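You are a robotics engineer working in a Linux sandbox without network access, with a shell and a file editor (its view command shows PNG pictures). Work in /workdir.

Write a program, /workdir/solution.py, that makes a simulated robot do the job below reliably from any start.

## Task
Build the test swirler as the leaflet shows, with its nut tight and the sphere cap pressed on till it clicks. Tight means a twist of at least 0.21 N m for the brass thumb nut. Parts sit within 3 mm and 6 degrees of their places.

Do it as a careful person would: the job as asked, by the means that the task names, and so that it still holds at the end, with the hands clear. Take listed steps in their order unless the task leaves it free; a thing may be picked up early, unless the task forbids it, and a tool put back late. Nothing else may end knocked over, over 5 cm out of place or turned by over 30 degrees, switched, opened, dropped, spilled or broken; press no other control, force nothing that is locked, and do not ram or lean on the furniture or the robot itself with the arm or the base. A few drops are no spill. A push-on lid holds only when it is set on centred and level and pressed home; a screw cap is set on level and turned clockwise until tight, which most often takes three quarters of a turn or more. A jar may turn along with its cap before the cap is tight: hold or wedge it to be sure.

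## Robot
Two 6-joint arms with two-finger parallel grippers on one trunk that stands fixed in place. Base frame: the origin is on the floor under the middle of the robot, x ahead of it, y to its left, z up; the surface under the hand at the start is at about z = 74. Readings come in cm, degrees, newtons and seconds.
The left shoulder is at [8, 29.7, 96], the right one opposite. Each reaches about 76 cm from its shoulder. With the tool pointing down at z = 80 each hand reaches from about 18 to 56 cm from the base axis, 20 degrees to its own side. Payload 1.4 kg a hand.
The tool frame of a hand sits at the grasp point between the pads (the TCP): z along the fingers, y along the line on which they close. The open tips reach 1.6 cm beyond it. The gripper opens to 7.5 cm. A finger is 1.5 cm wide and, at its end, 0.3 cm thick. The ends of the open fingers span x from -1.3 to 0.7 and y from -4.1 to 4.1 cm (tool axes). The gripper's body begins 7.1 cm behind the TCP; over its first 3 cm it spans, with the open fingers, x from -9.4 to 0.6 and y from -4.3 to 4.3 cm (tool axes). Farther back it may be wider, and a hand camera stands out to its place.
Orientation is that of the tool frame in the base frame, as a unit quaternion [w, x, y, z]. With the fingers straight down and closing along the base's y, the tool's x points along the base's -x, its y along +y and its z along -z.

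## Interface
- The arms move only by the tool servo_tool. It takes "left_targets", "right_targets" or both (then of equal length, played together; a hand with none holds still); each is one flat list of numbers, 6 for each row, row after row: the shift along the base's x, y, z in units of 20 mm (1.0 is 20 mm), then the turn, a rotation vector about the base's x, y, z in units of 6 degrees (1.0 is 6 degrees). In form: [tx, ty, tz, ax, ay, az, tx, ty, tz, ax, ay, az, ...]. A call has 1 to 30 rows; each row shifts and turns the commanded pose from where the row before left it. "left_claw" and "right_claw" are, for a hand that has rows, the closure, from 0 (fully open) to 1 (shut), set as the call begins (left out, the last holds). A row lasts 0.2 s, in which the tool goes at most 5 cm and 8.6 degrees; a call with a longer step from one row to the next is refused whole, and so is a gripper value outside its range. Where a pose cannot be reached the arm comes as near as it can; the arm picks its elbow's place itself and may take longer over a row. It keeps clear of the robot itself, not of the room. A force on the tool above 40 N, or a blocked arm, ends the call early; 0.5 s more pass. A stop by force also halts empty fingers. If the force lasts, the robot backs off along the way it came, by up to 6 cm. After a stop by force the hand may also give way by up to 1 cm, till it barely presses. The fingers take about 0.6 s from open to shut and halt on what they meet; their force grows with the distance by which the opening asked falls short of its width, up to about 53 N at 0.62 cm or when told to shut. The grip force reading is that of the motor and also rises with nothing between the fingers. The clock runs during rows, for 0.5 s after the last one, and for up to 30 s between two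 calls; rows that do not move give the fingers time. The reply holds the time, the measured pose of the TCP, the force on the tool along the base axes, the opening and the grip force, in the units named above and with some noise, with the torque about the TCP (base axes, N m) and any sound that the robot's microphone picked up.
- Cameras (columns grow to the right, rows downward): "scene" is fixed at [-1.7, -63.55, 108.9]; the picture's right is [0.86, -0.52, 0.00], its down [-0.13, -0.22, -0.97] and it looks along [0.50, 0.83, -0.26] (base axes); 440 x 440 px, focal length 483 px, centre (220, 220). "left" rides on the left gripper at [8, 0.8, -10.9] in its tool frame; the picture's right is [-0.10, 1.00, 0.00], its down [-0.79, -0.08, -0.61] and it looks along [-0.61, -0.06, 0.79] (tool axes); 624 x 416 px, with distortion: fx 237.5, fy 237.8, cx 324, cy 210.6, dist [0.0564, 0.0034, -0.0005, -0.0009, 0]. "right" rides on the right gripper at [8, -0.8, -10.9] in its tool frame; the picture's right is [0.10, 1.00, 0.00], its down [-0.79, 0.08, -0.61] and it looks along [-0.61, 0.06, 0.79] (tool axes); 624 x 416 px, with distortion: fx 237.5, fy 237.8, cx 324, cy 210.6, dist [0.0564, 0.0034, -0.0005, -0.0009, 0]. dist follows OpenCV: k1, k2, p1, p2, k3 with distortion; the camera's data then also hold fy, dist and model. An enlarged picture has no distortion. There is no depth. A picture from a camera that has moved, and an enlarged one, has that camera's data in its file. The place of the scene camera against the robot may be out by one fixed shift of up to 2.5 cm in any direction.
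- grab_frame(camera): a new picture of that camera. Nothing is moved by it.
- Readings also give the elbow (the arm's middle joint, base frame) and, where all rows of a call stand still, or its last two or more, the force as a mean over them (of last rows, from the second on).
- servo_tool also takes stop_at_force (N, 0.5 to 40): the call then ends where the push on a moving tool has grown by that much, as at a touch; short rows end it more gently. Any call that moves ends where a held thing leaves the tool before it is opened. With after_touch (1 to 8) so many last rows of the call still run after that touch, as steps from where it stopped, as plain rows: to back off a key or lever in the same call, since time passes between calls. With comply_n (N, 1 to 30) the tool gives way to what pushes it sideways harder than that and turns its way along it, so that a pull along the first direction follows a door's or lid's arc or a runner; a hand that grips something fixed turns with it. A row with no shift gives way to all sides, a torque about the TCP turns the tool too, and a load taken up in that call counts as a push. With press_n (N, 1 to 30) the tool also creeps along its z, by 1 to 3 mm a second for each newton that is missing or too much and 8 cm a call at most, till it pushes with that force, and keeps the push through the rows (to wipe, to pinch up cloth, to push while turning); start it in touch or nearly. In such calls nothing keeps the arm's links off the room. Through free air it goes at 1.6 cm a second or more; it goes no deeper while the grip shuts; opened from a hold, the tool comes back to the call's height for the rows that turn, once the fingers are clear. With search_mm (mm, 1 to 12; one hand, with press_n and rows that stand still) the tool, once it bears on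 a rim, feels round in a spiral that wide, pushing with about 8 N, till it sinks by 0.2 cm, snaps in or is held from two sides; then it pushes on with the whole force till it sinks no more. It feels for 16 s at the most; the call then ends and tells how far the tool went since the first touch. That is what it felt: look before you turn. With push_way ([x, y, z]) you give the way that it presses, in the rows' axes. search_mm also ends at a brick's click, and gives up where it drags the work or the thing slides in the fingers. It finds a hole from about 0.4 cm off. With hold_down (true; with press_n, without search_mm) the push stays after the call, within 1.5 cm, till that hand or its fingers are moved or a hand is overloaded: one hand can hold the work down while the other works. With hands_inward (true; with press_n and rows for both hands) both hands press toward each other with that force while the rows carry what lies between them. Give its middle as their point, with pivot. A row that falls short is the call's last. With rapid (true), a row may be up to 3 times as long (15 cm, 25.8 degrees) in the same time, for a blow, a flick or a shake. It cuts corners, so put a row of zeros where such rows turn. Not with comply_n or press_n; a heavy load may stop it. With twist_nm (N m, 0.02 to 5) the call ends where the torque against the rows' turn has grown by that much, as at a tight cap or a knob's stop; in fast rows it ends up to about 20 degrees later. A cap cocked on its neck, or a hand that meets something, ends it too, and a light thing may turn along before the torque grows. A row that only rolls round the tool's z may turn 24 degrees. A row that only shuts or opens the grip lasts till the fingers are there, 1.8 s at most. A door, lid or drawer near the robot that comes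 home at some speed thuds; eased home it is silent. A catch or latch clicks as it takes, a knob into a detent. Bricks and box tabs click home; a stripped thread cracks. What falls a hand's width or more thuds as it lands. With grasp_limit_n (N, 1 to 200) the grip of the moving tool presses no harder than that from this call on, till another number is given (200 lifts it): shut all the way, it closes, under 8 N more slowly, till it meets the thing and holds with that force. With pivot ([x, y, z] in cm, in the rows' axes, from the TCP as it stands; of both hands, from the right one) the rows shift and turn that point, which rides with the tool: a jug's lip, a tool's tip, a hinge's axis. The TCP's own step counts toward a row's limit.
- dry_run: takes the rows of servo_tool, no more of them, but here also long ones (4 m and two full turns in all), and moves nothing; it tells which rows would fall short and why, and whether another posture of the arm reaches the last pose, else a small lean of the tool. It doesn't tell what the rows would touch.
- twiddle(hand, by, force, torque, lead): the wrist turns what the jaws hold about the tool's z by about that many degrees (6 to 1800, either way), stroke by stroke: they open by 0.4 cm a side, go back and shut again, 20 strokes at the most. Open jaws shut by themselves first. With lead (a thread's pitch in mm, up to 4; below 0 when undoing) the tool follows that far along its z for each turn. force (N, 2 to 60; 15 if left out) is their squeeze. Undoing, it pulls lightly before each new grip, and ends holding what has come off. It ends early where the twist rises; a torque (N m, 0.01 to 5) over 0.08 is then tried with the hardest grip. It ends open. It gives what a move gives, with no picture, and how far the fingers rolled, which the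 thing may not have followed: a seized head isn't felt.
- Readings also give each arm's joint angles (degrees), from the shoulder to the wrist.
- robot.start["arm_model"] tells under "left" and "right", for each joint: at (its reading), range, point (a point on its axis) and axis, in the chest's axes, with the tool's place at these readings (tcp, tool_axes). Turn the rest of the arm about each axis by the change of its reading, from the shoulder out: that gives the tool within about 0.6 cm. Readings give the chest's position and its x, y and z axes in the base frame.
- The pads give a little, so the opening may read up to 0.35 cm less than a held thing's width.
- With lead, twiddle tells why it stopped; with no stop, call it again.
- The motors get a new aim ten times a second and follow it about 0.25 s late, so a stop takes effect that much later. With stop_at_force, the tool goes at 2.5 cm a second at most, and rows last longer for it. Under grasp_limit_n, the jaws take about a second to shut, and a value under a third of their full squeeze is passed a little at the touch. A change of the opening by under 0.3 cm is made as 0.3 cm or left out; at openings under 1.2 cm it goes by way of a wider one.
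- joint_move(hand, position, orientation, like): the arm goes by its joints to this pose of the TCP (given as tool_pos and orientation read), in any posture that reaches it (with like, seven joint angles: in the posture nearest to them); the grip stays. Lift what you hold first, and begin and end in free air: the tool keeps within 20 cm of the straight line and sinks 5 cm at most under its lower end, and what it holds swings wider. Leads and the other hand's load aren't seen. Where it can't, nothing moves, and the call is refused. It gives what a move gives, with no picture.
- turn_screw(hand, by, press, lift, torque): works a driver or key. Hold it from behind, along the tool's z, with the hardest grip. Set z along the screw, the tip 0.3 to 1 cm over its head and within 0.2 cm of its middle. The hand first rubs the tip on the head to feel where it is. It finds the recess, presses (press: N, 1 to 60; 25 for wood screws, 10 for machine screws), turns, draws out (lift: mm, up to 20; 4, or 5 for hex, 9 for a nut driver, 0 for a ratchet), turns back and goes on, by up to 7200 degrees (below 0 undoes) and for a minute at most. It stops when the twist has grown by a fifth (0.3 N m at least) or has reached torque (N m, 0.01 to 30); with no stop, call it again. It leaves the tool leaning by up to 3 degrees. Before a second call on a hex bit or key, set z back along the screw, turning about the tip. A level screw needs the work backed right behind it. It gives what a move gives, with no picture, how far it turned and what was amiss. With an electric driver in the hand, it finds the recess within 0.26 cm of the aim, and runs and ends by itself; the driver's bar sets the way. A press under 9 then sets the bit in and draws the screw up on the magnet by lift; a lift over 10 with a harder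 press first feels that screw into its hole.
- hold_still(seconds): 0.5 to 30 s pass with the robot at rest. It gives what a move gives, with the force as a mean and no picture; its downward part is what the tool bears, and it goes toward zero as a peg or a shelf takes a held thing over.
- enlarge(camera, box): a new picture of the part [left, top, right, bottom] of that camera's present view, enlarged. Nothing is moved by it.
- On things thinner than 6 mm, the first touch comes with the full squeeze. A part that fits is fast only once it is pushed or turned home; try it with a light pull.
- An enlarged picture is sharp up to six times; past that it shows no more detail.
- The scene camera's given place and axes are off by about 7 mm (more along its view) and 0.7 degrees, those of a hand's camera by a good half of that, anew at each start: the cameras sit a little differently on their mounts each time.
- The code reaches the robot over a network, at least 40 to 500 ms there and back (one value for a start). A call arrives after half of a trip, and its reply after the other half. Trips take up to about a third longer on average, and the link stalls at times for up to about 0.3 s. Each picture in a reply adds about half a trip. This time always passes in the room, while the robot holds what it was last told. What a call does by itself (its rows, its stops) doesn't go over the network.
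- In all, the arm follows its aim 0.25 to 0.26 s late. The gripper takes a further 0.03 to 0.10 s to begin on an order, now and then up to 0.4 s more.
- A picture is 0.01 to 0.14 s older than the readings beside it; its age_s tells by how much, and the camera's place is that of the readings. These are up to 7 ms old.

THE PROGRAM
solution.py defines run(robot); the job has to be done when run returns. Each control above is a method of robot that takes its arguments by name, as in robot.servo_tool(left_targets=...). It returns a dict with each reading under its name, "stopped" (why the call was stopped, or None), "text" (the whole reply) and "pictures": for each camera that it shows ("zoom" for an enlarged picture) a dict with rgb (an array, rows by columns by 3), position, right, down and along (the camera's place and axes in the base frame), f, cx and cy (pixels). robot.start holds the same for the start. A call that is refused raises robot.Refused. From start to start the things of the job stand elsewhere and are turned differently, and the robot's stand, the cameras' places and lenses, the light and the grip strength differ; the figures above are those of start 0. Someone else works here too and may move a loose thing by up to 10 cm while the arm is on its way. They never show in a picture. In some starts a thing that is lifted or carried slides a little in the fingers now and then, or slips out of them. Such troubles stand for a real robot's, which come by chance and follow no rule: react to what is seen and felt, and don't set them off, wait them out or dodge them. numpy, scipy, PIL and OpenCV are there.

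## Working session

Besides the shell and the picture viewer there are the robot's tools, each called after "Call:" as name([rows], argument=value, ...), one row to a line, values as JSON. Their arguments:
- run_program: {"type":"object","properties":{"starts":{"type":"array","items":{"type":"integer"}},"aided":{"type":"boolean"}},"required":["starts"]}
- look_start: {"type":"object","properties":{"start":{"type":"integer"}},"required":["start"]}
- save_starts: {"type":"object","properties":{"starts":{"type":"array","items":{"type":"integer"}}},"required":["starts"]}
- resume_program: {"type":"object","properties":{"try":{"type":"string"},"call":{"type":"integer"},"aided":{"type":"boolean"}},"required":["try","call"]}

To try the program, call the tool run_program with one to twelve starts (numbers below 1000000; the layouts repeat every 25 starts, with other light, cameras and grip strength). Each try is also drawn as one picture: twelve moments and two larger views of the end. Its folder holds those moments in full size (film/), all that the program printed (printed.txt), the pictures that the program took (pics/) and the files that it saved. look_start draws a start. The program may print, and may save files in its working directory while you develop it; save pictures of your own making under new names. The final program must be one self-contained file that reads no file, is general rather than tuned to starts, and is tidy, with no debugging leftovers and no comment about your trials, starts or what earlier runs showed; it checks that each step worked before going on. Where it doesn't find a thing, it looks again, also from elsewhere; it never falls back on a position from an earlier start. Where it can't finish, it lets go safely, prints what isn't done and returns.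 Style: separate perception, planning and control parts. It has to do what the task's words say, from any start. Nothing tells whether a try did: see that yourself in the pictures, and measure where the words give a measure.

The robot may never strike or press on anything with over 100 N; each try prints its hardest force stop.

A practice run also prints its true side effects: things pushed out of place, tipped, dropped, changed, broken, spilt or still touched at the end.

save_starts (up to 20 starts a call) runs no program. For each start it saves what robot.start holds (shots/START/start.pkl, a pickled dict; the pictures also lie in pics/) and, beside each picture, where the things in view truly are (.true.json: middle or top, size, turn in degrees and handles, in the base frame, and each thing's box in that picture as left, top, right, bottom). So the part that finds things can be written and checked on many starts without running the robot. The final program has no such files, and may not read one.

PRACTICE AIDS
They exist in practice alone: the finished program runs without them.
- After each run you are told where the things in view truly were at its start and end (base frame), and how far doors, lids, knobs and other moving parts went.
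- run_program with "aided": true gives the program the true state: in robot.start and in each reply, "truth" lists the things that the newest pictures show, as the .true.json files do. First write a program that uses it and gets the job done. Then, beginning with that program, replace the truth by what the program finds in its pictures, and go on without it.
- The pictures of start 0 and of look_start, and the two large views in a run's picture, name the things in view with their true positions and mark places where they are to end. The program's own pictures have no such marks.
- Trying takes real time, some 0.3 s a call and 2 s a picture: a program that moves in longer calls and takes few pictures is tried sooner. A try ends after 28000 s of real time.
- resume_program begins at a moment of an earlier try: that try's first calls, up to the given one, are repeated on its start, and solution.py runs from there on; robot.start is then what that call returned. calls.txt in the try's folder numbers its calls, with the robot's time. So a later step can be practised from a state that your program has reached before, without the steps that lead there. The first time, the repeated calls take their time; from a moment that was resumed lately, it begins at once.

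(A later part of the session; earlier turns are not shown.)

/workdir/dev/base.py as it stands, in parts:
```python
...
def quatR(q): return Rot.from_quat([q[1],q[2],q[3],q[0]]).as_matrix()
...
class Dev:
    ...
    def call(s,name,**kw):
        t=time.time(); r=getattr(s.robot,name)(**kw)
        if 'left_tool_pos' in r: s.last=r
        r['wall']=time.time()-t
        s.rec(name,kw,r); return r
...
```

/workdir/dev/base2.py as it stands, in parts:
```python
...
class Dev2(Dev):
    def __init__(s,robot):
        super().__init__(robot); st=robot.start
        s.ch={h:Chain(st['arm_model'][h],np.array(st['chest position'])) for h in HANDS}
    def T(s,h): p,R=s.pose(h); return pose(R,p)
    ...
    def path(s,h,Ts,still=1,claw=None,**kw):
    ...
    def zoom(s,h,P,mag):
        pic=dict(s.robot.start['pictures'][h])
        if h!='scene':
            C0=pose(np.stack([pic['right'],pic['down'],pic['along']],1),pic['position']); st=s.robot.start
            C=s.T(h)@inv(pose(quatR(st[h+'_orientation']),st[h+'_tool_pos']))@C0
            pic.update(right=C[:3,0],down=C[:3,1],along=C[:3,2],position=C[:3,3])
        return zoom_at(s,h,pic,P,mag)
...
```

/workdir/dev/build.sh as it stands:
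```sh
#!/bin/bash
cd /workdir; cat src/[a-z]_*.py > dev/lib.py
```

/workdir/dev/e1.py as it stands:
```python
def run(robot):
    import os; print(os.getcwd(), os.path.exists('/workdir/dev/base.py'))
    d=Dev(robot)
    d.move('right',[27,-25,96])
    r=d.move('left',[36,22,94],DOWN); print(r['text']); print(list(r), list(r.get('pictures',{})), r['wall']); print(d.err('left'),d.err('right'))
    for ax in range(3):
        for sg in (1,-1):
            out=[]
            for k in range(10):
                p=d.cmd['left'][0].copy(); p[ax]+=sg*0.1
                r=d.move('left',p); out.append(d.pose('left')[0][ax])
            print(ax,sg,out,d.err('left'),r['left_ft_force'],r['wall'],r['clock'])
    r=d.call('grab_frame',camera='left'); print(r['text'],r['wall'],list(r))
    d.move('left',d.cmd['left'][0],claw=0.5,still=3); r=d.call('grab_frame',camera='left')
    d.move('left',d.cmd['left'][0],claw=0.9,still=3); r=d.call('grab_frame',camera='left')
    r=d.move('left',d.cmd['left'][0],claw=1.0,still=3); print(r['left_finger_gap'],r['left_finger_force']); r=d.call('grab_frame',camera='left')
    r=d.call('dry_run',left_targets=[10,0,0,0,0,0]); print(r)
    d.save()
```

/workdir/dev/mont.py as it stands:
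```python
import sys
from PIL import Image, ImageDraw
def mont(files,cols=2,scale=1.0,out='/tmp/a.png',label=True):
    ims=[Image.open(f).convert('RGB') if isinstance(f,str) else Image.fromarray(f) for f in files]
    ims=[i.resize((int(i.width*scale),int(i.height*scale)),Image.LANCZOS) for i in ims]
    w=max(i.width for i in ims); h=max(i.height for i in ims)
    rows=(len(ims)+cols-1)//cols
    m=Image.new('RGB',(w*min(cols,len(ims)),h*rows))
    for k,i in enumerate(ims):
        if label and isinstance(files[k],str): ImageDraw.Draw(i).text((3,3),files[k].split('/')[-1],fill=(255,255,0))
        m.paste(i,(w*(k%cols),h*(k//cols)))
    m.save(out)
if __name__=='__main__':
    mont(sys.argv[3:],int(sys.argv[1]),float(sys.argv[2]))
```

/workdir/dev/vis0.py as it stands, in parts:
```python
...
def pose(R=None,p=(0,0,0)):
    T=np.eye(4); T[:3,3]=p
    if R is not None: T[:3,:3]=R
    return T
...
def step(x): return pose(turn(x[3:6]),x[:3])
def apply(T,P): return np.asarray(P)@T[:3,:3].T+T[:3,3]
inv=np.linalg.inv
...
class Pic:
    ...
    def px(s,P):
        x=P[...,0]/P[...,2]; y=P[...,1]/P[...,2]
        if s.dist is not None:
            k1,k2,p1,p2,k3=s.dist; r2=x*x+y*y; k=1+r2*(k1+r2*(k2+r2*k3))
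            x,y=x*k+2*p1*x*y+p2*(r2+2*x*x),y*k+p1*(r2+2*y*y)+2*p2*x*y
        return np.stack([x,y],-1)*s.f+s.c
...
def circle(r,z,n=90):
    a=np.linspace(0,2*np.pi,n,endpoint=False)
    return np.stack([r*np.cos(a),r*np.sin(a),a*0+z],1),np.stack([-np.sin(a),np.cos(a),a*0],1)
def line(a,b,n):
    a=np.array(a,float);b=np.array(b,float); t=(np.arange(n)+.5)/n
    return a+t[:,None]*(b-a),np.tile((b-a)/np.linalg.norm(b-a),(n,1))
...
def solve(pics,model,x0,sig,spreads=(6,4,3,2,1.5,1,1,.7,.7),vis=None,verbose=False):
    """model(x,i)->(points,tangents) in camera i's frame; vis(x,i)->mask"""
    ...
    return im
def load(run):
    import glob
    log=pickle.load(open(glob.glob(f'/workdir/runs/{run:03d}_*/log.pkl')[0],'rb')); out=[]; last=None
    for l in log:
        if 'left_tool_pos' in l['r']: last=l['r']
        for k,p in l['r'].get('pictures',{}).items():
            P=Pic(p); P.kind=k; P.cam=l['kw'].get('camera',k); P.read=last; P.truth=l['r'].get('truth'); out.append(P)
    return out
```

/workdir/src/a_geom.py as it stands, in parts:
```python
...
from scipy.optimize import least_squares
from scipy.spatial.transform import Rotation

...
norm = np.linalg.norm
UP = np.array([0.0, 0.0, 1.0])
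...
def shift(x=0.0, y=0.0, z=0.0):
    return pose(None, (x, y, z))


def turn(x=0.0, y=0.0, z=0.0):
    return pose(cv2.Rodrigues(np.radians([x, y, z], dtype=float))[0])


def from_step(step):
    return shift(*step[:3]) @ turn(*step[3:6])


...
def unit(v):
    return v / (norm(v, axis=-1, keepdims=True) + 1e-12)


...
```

View /tmp/a.png

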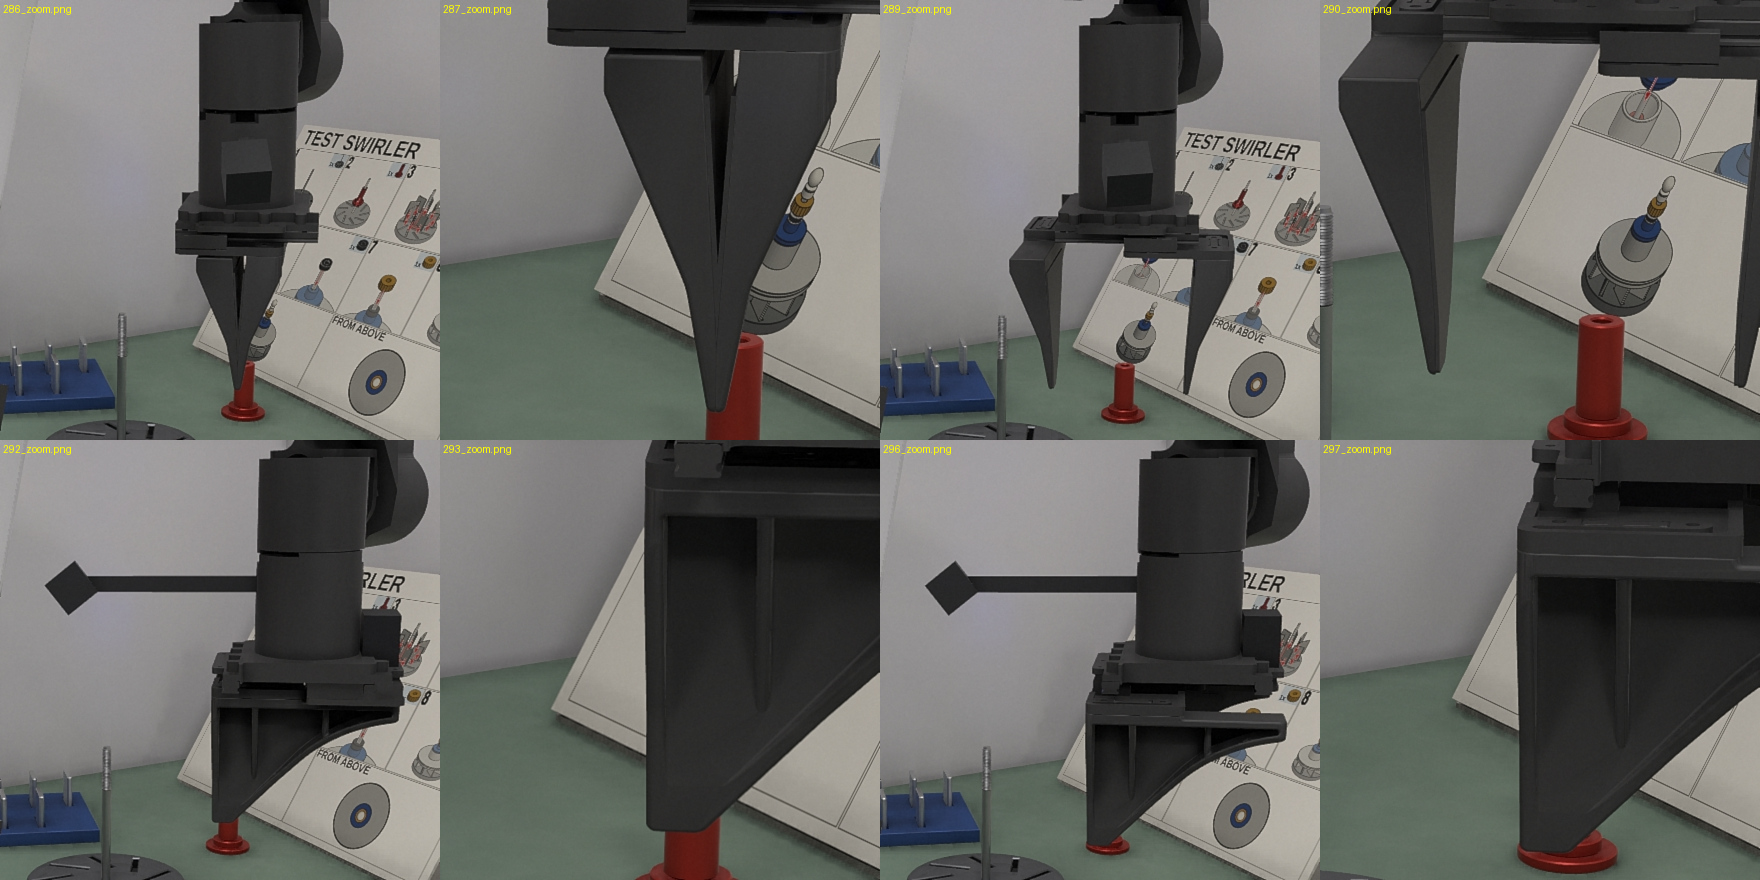

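```bash
cd /workdir; sed -i "s|def load(run):|def load(run,start='*'):|; s|runs/{run:03d}_\*/log.pkl|runs/{run:03d}_start{start}/log.pkl|" dev/vis0.py; cat > /tmp/r.py <<'EOF'
import sys; sys.path.insert(0,'/workdir/dev')
from vis0 import *
from base import quatR
from mont import mont
Z=[p for p in load(6,0) if p.kind=='zoom' and p.cam=='scene']
out=[]
for p,ax,fix in ((Z[4],0,0),(Z[0],1,0.7),(Z[2],1,0.7)):
    T=pose(quatR(p.read['right_orientation']),p.read['right_tool_pos']); s=32
    a=np.arange(-11 if ax==0 else -8,11 if ax==0 else 8,1/s); b=np.arange(-18,4,1/s); A,B=np.meshgrid(a,b)
    P=np.zeros(A.shape+(3,)); P[...,ax]=A; P[...,1-ax]=fix; P[...,2]=B
    uv=p.px(apply(inv(p.T)@T,P)).astype(np.float32)
    im=np.clip(cv2.remap(p.rgb,uv,None,cv2.INTER_CUBIC)*2.,0,255).astype(np.uint8)
    for v in range(-10,11,2): x=int((v-a[0])*s); cv2.line(im,(x,0),(x,2000),(255,255,0) if v else (255,0,0),1); cv2.putText(im,str(v),(x+2,12),0,.4,(255,0,0))
    for v in range(-18,4,2): y=int((v-b[0])*s); cv2.line(im,(0,y),(2000,y),(255,255,0) if v else (255,0,0),1); cv2.putText(im,str(v),(2,y-2),0,.4,(255,0,0))
    out.append(im); print(apply(inv(T),p.T[:3,3]))
mont([np.concatenate(out,1)],1)
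EOF
python3 /tmp/r.py
```

```text
[ -2.54032442 -60.92813715 -16.72835781]
[ 60.72475645  -3.30034228 -16.80291032]
[ 60.69744502  -3.14457354 -16.95740622]
```

View /tmp/a.png

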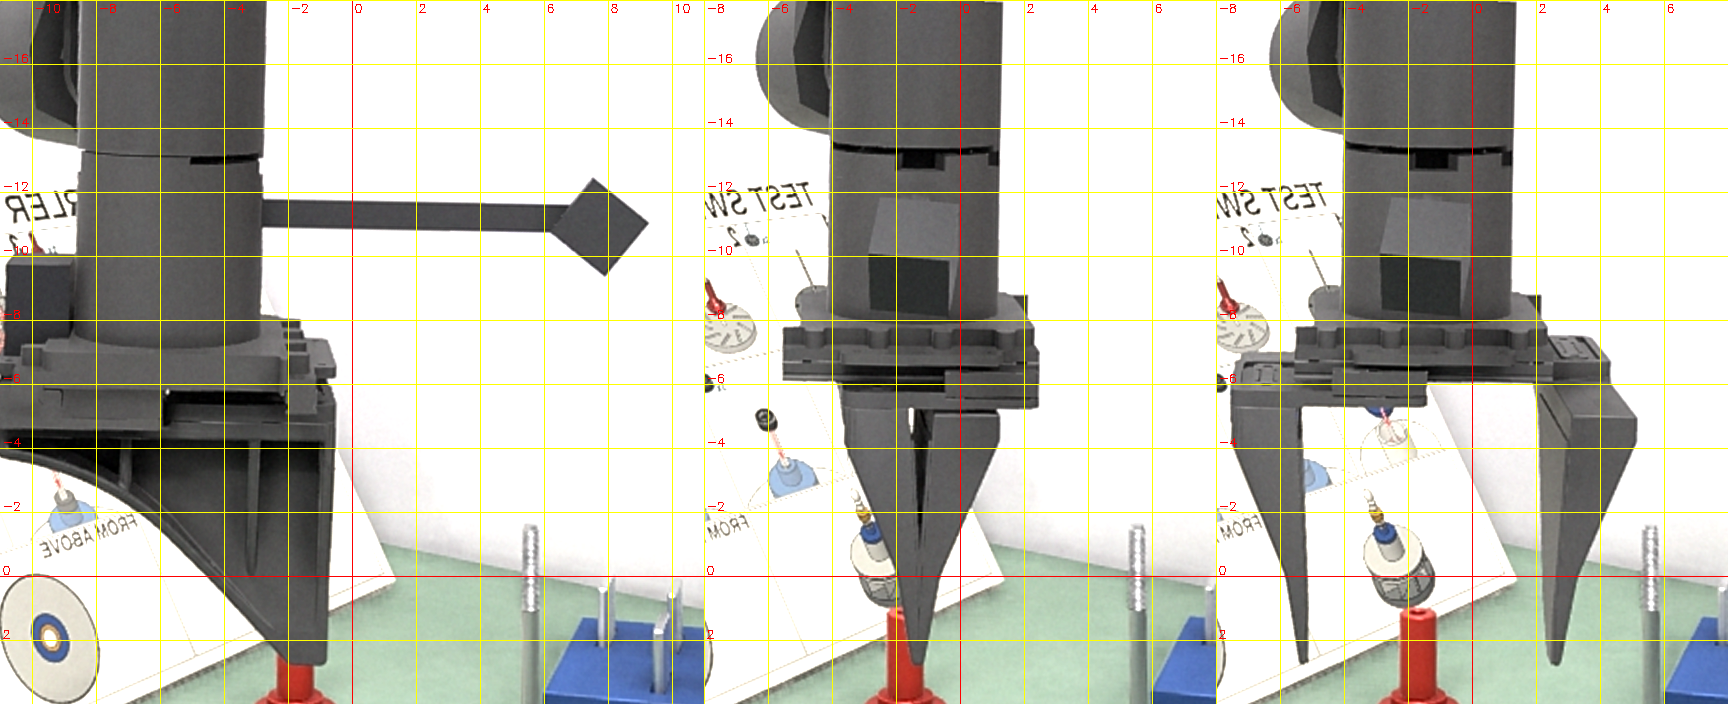

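```bash
cd /workdir
cat > src/c_shapes.py <<'EOF'
# =============================================================================
# Shapes: each tells its visible edges, what it hides, and how far points are from it
# =============================================================================

def segment(a, b, spacing):
    """Sample points along a straight edge, each with its direction."""
    a, b = np.asarray(a, float), np.asarray(b, float)
    count = max(1, int(norm(b - a) / spacing))
    share = (np.arange(count)[:, None] + 0.5) / count
    return np.hstack([a + share * (b - a), np.tile(unit(b - a), (count, 1))])


def ring(radius, height, spacing):
    a = np.linspace(0, 2 * np.pi, max(12, int(2 * np.pi * radius / spacing)), endpoint=False)
    c, s = np.cos(a), np.sin(a)
    return np.stack([radius * c, radius * s, height + 0 * a, -s, c, 0 * a], 1)


def placed(T, samples):
    return np.hstack([apply(T, samples[:, :3]), samples[:, 3:] @ T[:3, :3].T])


class Turned:
    """A solid of revolution about z; its outline (radius, height) runs anticlockwise."""

    CELL, BORDER = 0.02, 3.0
    ALONG_RAY = np.r_[np.geomspace(0.06, 1, 10), np.arange(1.25, 18, 0.25)]

    def __init__(self, outline, unmarked=()):
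        self.outline = np.array(outline, float)
        self.rims = [p for i, p in enumerate(self.outline) if p[0] > 0 and i not in unmarked]
        self.radius, self.height = self.outline.max(0)
        size = np.array([self.radius + self.BORDER, self.height + 2 * self.BORDER]) / self.CELL
        solid = np.zeros(size[::-1].astype(int), np.uint8)
        corners = (self.outline + [0, self.BORDER]) / self.CELL
        cv2.fillPoly(solid, [np.round(corners).astype(np.int32)], 1)
        self.field = self.CELL * (cv2.distanceTransform(1 - solid, cv2.DIST_L2, 5)
                                  - cv2.distanceTransform(solid, cv2.DIST_L2, 5))

    def distance(self, points):
        rows, columns = self.field.shape
        r = np.hypot(points[..., 0], points[..., 1]) / self.CELL
        z = (points[..., 2] + self.BORDER) / self.CELL
        return self.field[np.clip(z + 0.5, 0, rows - 1).astype(int),
                          np.clip(r + 0.5, 0, columns - 1).astype(int)]

    def hides(self, eye, points):
        reach = np.minimum(self.ALONG_RAY, norm(eye - points, axis=1)[:, None])
        rays = points[:, None] + reach[..., None] * unit(eye - points)[:, None]
        return (self.distance(rays) < -1.5 * self.CELL).any(1)

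    def edges(self, eye, spacing):
        found = [ring(r, z, spacing) for r, z in self.rims]
        away, towards = np.hypot(eye[0], eye[1]), np.arctan2(eye[1], eye[0])
        for (r0, z0), (r1, z1) in zip(self.outline, self.outline[1:]):
            if z1 - z0 < 0.25:
                continue
            cosine = (r0 + (r1 - r0) * (eye[2] - z0) / (z1 - z0)) / max(away, 1e-6)
            if abs(cosine) < 1:
                for a in towards + np.arccos(cosine) * np.array([-1, 1]):
                    c, s = np.cos(a), np.sin(a)
                    found.append(segment([r0 * c, r0 * s, z0], [r1 * c, r1 * s, z1], spacing))
        found = np.vstack(found)
        return found[~self.hides(eye, found[:, :3])]

    def surface(self):
        """Points spread over the outside, for clearance checks."""
        return np.vstack([ring(r, z, 1.2)[:, :3]
                          for a, b in zip(self.outline, self.outline[1:]) if b[1] > a[1]
                          for r, z in np.linspace(a, b, 1 + int(norm(b - a) / 1.2))])


class Hull:
    """The convex hull of some corners."""

    def __init__(self, corners):
        self.corners = np.array(corners, float)
        hull = ConvexHull(self.corners)
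        self.planes = hull.equations
        self.creases = [(sorted(set(hull.simplices[i]) & set(hull.simplices[j])), [i, j])
                        for i, others in enumerate(hull.neighbors) for j in others
                        if i < j and self.planes[i, :3] @ self.planes[j, :3] < 0.99]
        self.faces = np.unique(self.planes.round(5), axis=0)

    def distance(self, points):
        return (points @ self.faces[:, :3].T + self.faces[:, 3]).max(-1)

    def hides(self, eye, points):
        start = points @ self.faces[:, :3].T + self.faces[:, 3] + 0.02
        rate = (eye - points) @ self.faces[:, :3].T + 1e-9
        enter = np.where(rate < 0, -start / rate, 0).max(1)
        leave = np.where(rate > 0, -start / rate, 1).min(1)
        return np.maximum(enter, 0) < np.minimum(leave, 1)

    def edges(self, eye, spacing):
        facing = self.planes[:, :3] @ eye + self.planes[:, 3] > 0
        return np.vstack([segment(*self.corners[ends], spacing) for ends, faces in self.creases
                          if facing[faces].any() and norm(np.subtract(*self.corners[ends])) > 0.2])

    def surface(self):
        return np.vstack([self.corners] + [segment(*self.corners[ends], 1.0)[:, :3]
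                                           for ends, _ in self.creases])


def box(xs, ys, zs):
    return Hull(list(itertools.product(xs, ys, zs)))


def bevelled_box(length, width, height, bevel):
    half = np.array([length, width, height]) / 2
    return Hull([(half - bevel * (1 - keep)) * signs + [0, 0, half[2]]
                 for keep in np.eye(3) for signs in itertools.product((-1, 1), repeat=3)])


class Group:
    """Several shapes that keep their places against each other."""

    def __init__(self, members):
        self.members = [(shape, T, inv(T)) for shape, T in members]

    def distance(self, points):
        return np.min([s.distance(apply(back, points)) for s, _, back in self.members], 0)

    def hides(self, eye, points):
        hidden = np.zeros(len(points), bool)
        for shape, _, back in self.members:
            hidden |= shape.hides(apply(back, eye), apply(back, points))
        return hidden

    def edges(self, eye, spacing):
        found = np.vstack([placed(T, s.edges(apply(back, eye), spacing))
                           for s, T, back in self.members])
        return found[~self.hides(eye, found[:, :3])]

    def surface(self):
        return np.vstack([apply(T, s.surface()) for s, T, _ in self.members])


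class Slots:
    """The mouths of chamfered slots, given by their poses in the face that holds them."""

    def __init__(self, poses, length, width, bevel):
        self.poses, self.half, self.bevel = poses, np.array([length, width]) / 2, bevel

    def distance(self, points):
        return np.full(points.shape[:-1], np.inf)

    def hides(self, eye, points):
        return np.zeros(len(points), bool)

    def edges(self, eye, spacing):
        found = []
        for T in self.poses:
            seen_from = apply(inv(T), eye)
            for axis, sign in itertools.product((0, 1), (-1, 1)):
                out, along = np.eye(3)[axis] * sign, np.eye(3)[1 - axis] * self.half[1 - axis]
                lips = [out * (self.half[axis] + self.bevel)]
                if (seen_from - lips[0]) @ (UP - out) > 0:
                    lips.append(out * self.half[axis] - UP * self.bevel)
                found += [placed(T, segment(p - along, p + along, spacing)) for p in lips]
        return np.vstack(found)

    def surface(self):
        return np.zeros((0, 3))


class Drilled(Group):
    """A body with slots; the edges down in the slots lie inside the plain body."""

    def __init__(self, body, slots):
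        super().__init__([(body, np.eye(4))])
        self.body, self.slots = body, slots

    def hides(self, eye, points):
        return self.body.hides(eye, points + unit(eye - points) * 0.3)

    def edges(self, eye, spacing):
        mouths = self.slots.edges(eye, spacing)
        return np.vstack([self.body.edges(eye, spacing), mouths[~self.hides(eye, mouths[:, :3])]])


EOF
sed -i 's/^from scipy.spatial.transform/from scipy.ndimage import gaussian_filter1d\nfrom scipy.spatial import ConvexHull\nfrom scipy.spatial.transform/' src/a_geom.py
cat > src/e_fit.py <<'EOF'
# =============================================================================
# Perception: pictures, and fitting a known shape to their edges
# =============================================================================

class Picture:
    """One picture with its lens and the pose that its camera is believed to have."""

    def __init__(self, data, camera):
        self.rgb, self.camera = data['rgb'], camera
        self.size = np.array(self.rgb.shape[1::-1])
        self.focal = np.array([data['f'], data.get('fy', data['f'])])
        self.centre = np.array([data['cx'], data['cy']]) - 0.5
        self.dist = np.array(data.get('dist', np.zeros(5)), float)
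        tone = cv2.GaussianBlur(np.log(self.rgb.astype(np.float32) + 20), (0, 0), 0.7)
        self.slopes = [cv2.Sobel(tone, cv2.CV_32F, *d, scale=1 / 8) for d in ((1, 0), (0, 1))]
        self.noise = max(float(np.median(np.sqrt((self.slopes[0] ** 2).mean(2)))), 1e-3)

    def pixels(self, points):
        """Where points of the base frame show."""
        p = apply(inv(self.camera), points)
        depth = np.maximum(p[..., 2], 0.1)
        x, y = p[..., 0] / depth, p[..., 1] / depth
        k1, k2, p1, p2, k3 = self.dist
        r2 = x * x + y * y
        grow = 1 + r2 * (k1 + r2 * (k2 + r2 * k3))
        return self.centre + self.focal * np.stack(
            [x * grow + 2 * p1 * x * y + p2 * (r2 + 2 * x * x),
             y * grow + p1 * (r2 + 2 * y * y) + 2 * p2 * x * y], -1)

    def shows(self, pixels, border=4):
        return ((pixels > border) & (pixels < self.size - 1 - border)).all(-1)

    def scale(self, point):
        """Pixels per cm at a point."""
        return self.focal[0] / max(apply(inv(self.camera), point)[2], 3.0)

    def edges_across(self, pixels, normals, offsets):
        """Strength (0 to 1) and exact offset of the edges met along each normal."""
        along = normals[:, ::-1] * [1, -1]
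        slope = 0
        for side in (-3, -1.5, 0, 1.5, 3):
            spots = pixels[:, None] + side * along[:, None] + offsets[:, None] * normals[:, None]
            for k in (0, 1):
                taken = cv2.remap(self.slopes[k], spots.astype(np.float32), None, cv2.INTER_CUBIC)
                slope = slope + taken * normals[:, k, None, None] / 5
        slope = np.sqrt((slope ** 2).mean(2))
        before, after = np.roll(slope, 1, 1), np.roll(slope, -1, 1)
        peak = (slope > before) & (slope >= after) & (slope > 1.5 * self.noise)
        peak[:, [0, -1]] = False
        bend = np.where(peak, before - 2 * slope + after, -1)
        exact = offsets + (offsets[1] - offsets[0]) * (before - after) / (2 * bend)
        return peak * slope ** 2 / (slope ** 2 + (3.5 * self.noise) ** 2), exact

    def best_shift(self, pixels, normals, reach):
        """The shift in the picture, up to reach, that lays most samples on like-running edges."""
        gx, gy = self.slopes
        xx, xy, yy = (gx * gx).mean(2), (gx * gy).mean(2), (gy * gy).mean(2)
        runs = np.dstack([xx - yy, 2 * xy]) / (xx + yy + (5 * self.noise) ** 2)[..., None]
        runs = cv2.GaussianBlur(runs, (0, 0), 2.0)
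        few = slice(None, None, 1 + len(pixels) // 400)
        nx, ny = normals[few].T
        steps = np.arange(-reach, reach + 1, 2.0 + reach // 60)
        shifts = np.array(list(itertools.product(steps, steps)))
        spots = (shifts[:, None] + pixels[few]).astype(np.float32)
        score = (cv2.remap(runs, spots, None, cv2.INTER_NEAREST)
                 * np.stack([nx * nx - ny * ny, 2 * nx * ny], 1)).sum((1, 2))
        return shifts[np.argmax(score * (1 - 0.15 * (shifts ** 2).sum(1) / reach ** 2))]


class Fit:
    """A shape's pose as fitted to pictures, and the share of its edges that were found."""

    GRID = 0.25

    def __init__(self, pictures, shape, guess, doubt, covers=None):
        """doubt: how far off the guess may be along and about its own axes (one sigma)."""
        self.pictures, self.shape, self.guess, self.covers = pictures, shape, guess, covers
        self.doubt = np.maximum(np.array(doubt, float), 1e-3)
        self.step, self.support, self.count = np.zeros(6), 0.0, 0
        self.information = np.zeros((6, 6))
        self.random = np.random.default_rng(0)
        loose = max(p.scale(guess[:3, 3]) for p in pictures) * self.doubt[:3].max()
        if loose > 3 and len(pictures) == 1:
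            self._jump(min(2.5 * loose, 90))
        for width, tries in ((4, 1), (2.5, 12), (1.3, 40), (0.8, 60), (0.7, 1)):
            if width <= max(2.5, loose):
                self._settle(width, tries)

    @property
    def pose(self):
        return self.guess @ from_step(self.step)

    def _samples(self, picture):
        """Visible edge samples: their pixels, normals, and pixel motion per unit of step."""
        T = self.pose
        eye = picture.camera[:3, 3]
        local = self.shape.edges(apply(inv(T), eye), 5 / picture.scale(T[:3, 3]))
        samples = placed(T, local)
        pixels = picture.pixels(samples[:, :3])
        keep = picture.shows(pixels)
        if self.covers is not None and keep.any():
            keep[keep] = ~self.covers.hides(eye, samples[keep, :3])
        local, samples, pixels = local[keep], samples[keep], pixels[keep]
        along = unit(picture.pixels(samples[:, :3] + 0.01 * samples[:, 3:]) - pixels)
        motion = [picture.pixels(apply(self.guess @ from_step(self.step + d), local[:, :3])) - pixels
                  for d in 1e-3 * np.eye(6)]
        return pixels, along[:, ::-1] * [1, -1], np.stack(motion, -1) / 1e-3

    def _jump(self, reach):
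        picture = self.pictures[0]
        pixels, normals, motion = self._samples(picture)
        if len(pixels) >= 10:
            wanted = np.tile(picture.best_shift(pixels, normals, reach), len(pixels))
            J = motion.reshape(-1, 6)
            noise = len(pixels) * 1.0
            self.step += np.linalg.solve(J.T @ J / noise + np.diag(self.doubt ** -2),
                                         J.T @ wanted / noise)

    def _settle(self, width, tries):
        """Pulls the samples to the edges within about width pixels, from several beginnings."""
        reach = np.ceil(3 * width + (6 if tries > 1 else 1))
        offsets = np.arange(-reach, reach + 0.01, self.GRID)
        found = []
        for picture in self.pictures:
            pixels, normals, motion = self._samples(picture)
            if len(pixels):
                found.append((np.einsum('nk,nkj->nj', normals, motion),
                              *picture.edges_across(pixels, normals, offsets)))
        if sum(len(f[0]) for f in found) < 10:
            self.support, self.count = 0.0, 0
            return
        J, strength, exact = (np.vstack(column) for column in zip(*found))
        sigma = width / self.GRID
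        near, pull = (gaussian_filter1d(a, sigma, axis=1, mode='constant') * sigma * 2.507
                      for a in (strength, strength * exact))
        pull /= near + 1e-9
        rows, variance = np.arange(len(J)), 6 * width ** 2
        prior = np.diag(self.doubt ** -2)

        def columns(steps):
            return np.clip(np.round((steps @ J.T + reach) / self.GRID), 0, len(offsets) - 1).astype(int)

        scatter = np.linalg.cholesky(inv(6 * J.T @ J / len(J) / 2.5 ** 2 + prior))
        steps = self.random.normal(size=(tries, 6)) @ scatter.T
        steps[0] = 0
        for _ in range(10):
            at = columns(steps)
            weight = near[rows, at] / (near[rows, at] + 0.25) / variance
            stiffness = (weight[:, None] * J.T) @ J
            push = (weight * pull[rows, at]) @ J - prior @ self.step
            steps = np.linalg.solve(stiffness + prior, push[..., None])[..., 0]
        hits = np.minimum(near[rows, columns(steps)], 1)
        best = np.argmax(hits.sum(1) - 3 * (((self.step + steps) / self.doubt) ** 2).sum(1))
        self.step = self.step + steps[best]
        self.information, self.support, self.count = stiffness[best], hits[best].mean(), len(J)


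EOF
cat > dev/vis.py <<'EOF'
import glob, pickle
from lib import *
from base import quatR
from mont import mont
np.set_printoptions(precision=3,suppress=True,linewidth=170)
def cam_of(d):
    u,_,v=np.linalg.svd(np.stack([d['right'],d['down'],d['along']],1)); return pose(u@v,d['position'])
def load(run,start='*'):
    log=pickle.load(open(glob.glob(f'/workdir/runs/{run:03d}_start{start}/log.pkl')[0],'rb')); out=[]; last=None
    for i,l in enumerate(log):
        if 'left_tool_pos' in l['r']: last=l['r']
        for k,p in l['r'].get('pictures',{}).items():
            P=Picture(p,cam_of(p)); P.kind=k; P.cam=l['kw'].get('camera',k); P.read=last; P.truth=l['r'].get('truth'); P.start=log[0]['r']; P.i=i; P.log=log; out.append(P)
    return out
def draw(pic,shape,T,covers=None,scale=1.5,gain=1.5,im=None,col=(0,255,0)):
    if im is None: im=cv2.resize(np.clip(pic.rgb*gain,0,255).astype(np.uint8),None,fx=scale,fy=scale,interpolation=cv2.INTER_CUBIC)
    eye=pic.camera[:3,3]; s=placed(T,shape.edges(apply(inv(T),eye),6/pic.scale(T[:3,3])))
    if covers is not None: s=s[~covers.hides(eye,s[:,:3])]
    for u,v in pic.pixels(s[:,:3]):
        if abs(u)<5000 and abs(v)<5000: cv2.circle(im,(int((u+.5)*scale*16-8),int((v+.5)*scale*16-8)),10,col,-1,cv2.LINE_AA,4)
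    return im
def mkplate(rc=4.7,ang=30,L=3.66,W=.56,c=.1,H=1.4,top=13.55,rimc=.04,rodc=.1,R=7.0):
    body=Turned([(0,0),(R,0),(R,H-rimc),(R-rimc,H),(.4,H),(.4,top-rodc),(.4-rodc,top),(0,top)],unmarked=(4,))
    return Drilled(body,Slots([turn(z=40*k)@shift(rc,0,H)@turn(z=ang) for k in range(9)],L,W,c))
EOF
dev/build.sh; cat > /tmp/r.py <<'EOF'
import sys,time; sys.path.insert(0,'/workdir/dev')
from vis import *
Z=[p for p in load(6,0) if p.kind=='zoom' and p.cam!='scene'][:60]
pl=mkplate(); T0=shift(44.6,13.3,74)@turn(z=-177+120+38); ims=[]
for yaw in range(0,40,5):
    f=Fit([Z[0]],pl,shift(44.6,13.3,74)@turn(z=yaw),[.7,.7,.5,1.5,1.5,2]); print(yaw,round(f.support,2),f.step)
T0=shift(44.6,13.3,74)@turn(z=-177)
for p in Z[:12]:
    t=time.time(); f=Fit([p],pl,T0,[.7,.7,.5,1.5,1.5,2]); print(round(f.support,2),f.count,f.step,round(time.time()-t,2)); ims.append(draw(p,pl,f.pose,scale=1.4))
mont(ims[:4],2)
EOF
python3 /tmp/r.py
```

```text
0 0.39 [-0.659 -0.015 -0.237  1.364  1.277  5.057]
5 0.46 [-0.634  0.043 -0.255  1.506  1.047  8.214]
10 0.8 [-0.662  0.1   -0.226  1.63   0.974 11.14 ]
15 0.8 [-0.657  0.16  -0.221  1.673  0.909  6.149]
20 0.8 [-0.64   0.217 -0.221  1.713  0.834  1.156]
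25 0.8 [-0.617  0.271 -0.223  1.746  0.754 -3.84 ]
30 0.8 [-0.59   0.323 -0.223  1.78   0.673 -8.834]
35 0.47 [-0.547  0.368 -0.236  1.827  0.425 -5.913]
0.8 1175 [ 0.669 -0.019 -0.226 -1.36  -1.321 -1.843] 0.26
0.78 1194 [-0.313  0.04   0.402 -1.234 -0.512 -1.778] 0.28
0.77 1139 [ 0.281  0.124  0.362 -0.997 -1.85  -1.913] 0.31
0.71 1163 [-0.023  0.703  0.177 -1.179 -1.794 -1.851] 0.33
0.76 1203 [-0.043 -0.442  0.129 -0.221 -0.251 -1.594] 0.31
0.75 1136 [ 0.14   0.09   0.297 -0.94  -1.304 -2.091] 0.3
0.77 1202 [ 0.175  0.566  0.2   -1.031 -0.835 -1.85 ] 0.31
0.75 1197 [ 0.511  0.925  0.206  0.16  -1.6   -1.923] 0.28
0.76 1159 [ 0.324 -0.114  0.293  0.018 -0.915 -1.947] 0.27
0.72 1202 [-0.494 -0.035  0.231 -0.317 -0.143 -1.919] 0.29
0.69 1093 [ 0.461  0.622 -0.354 -2.074 -1.291 -1.458] 0.31
0.73 1140 [ 0.25   0.207  0.237 -0.759 -1.407 -1.854] 0.32
```

View /tmp/a.png

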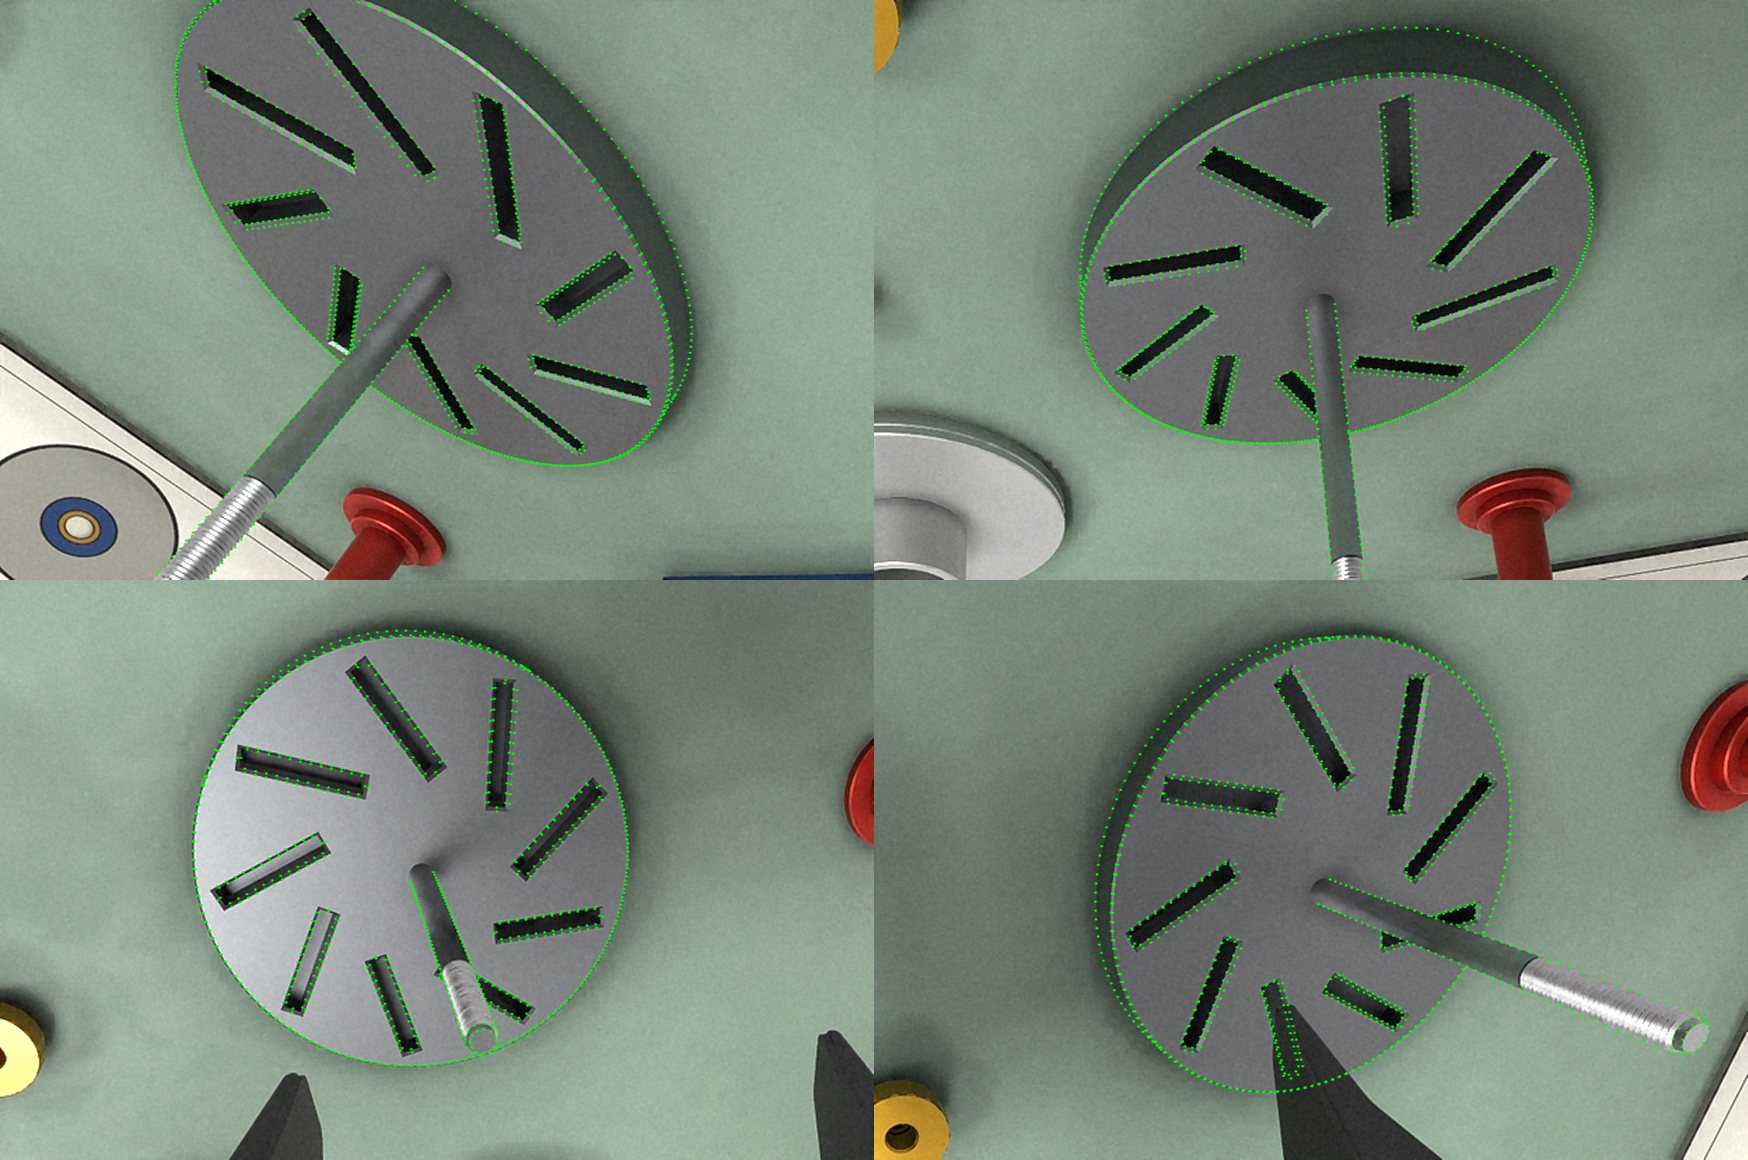

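```bash
cd /workdir; cat >> dev/vis.py <<'EOF'
def score(pic,shape,T,covers=None,width=.8):
    f=Fit.__new__(Fit); f.shape=shape; f.guess=T; f.step=np.zeros(6); f.covers=covers
    px,n,_=f._samples(pic); o=np.arange(-3,3.01,.25); s,e=pic.edges_across(px,n,o)
    return (s*np.exp(-.5*(e/width)**2)).max(1).mean()
def refine(make,g,steps,items,rounds=3,doubt=(.05,.05,.05,.3,.3,.3)):
    """items: list of [pics, pose, covers]"""
    for r in range(rounds):
        sh=make(**g)
        for it in items: it[1]=Fit(it[0],sh,it[1],it[3] if len(it)>3 else doubt,it[2]).pose
        for k,d in steps.items():
            ks=np.arange(-3,4); sc=[]
            for j in ks:
                sh=make(**{**g,k:g[k]+j*d}); sc.append(np.mean([score(p,sh,it[1],it[2]) for it in items for p in it[0]]))
            sc=np.array(sc); i=int(np.argmax(sc)); o=0
            if 0<i<6: o=.5*(sc[i-1]-sc[i+1])/(sc[i-1]-2*sc[i]+sc[i+1])
            g[k]=round(float(g[k]+(ks[i]+o)*d),3)
        print(g,round(sc.max(),3),flush=True)
    return g
EOF
cat > /tmp/r.py <<'EOF'
import sys,time; sys.path.insert(0,'/workdir/dev')
from vis import *
Z=[p for p in load(6,0) if p.kind=='zoom' and p.cam!='scene'][:36:3]
pl=mkplate(); T0=shift(44.6,13.3,74)@turn(z=-179)
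items=[[[p],Fit([p],pl,T0,[.7,.7,.5,1.5,1.5,2]).pose,None] for p in Z]
g=dict(rc=4.7,ang=30,L=3.66,W=.56,c=.1,H=1.4,top=13.55,rimc=.05,rodc=.1)
g=refine(mkplate,g,dict(rc=.015,ang=.3,L=.03,W=.02,H=.04,top=.04),items,rounds=4)
# mean edge profile across slots, on the top plane and 0.1 below
import matplotlib; matplotlib.use('Agg')
EOF
python3 /tmp/r.py 2>&1 | tail
```

```text
{'rc': 4.705, 'ang': 30.052, 'L': 3.657, 'W': 0.547, 'c': 0.1, 'H': 1.399, 'top': 13.56, 'rimc': 0.05, 'rodc': 0.1} 0.772
{'rc': 4.706, 'ang': 30.025, 'L': 3.656, 'W': 0.547, 'c': 0.1, 'H': 1.397, 'top': 13.563, 'rimc': 0.05, 'rodc': 0.1} 0.774
{'rc': 4.707, 'ang': 30.018, 'L': 3.657, 'W': 0.547, 'c': 0.1, 'H': 1.395, 'top': 13.565, 'rimc': 0.05, 'rodc': 0.1} 0.774
{'rc': 4.708, 'ang': 30.012, 'L': 3.657, 'W': 0.547, 'c': 0.1, 'H': 1.393, 'top': 13.566, 'rimc': 0.05, 'rodc': 0.1} 0.774
Traceback (most recent call last):
  File "/tmp/r.py", line 9, in <module>
    import matplotlib; matplotlib.use('Agg')
    ^^^^^^^^^^^^^^^^^
ModuleNotFoundError: No module named 'matplotlib'
```

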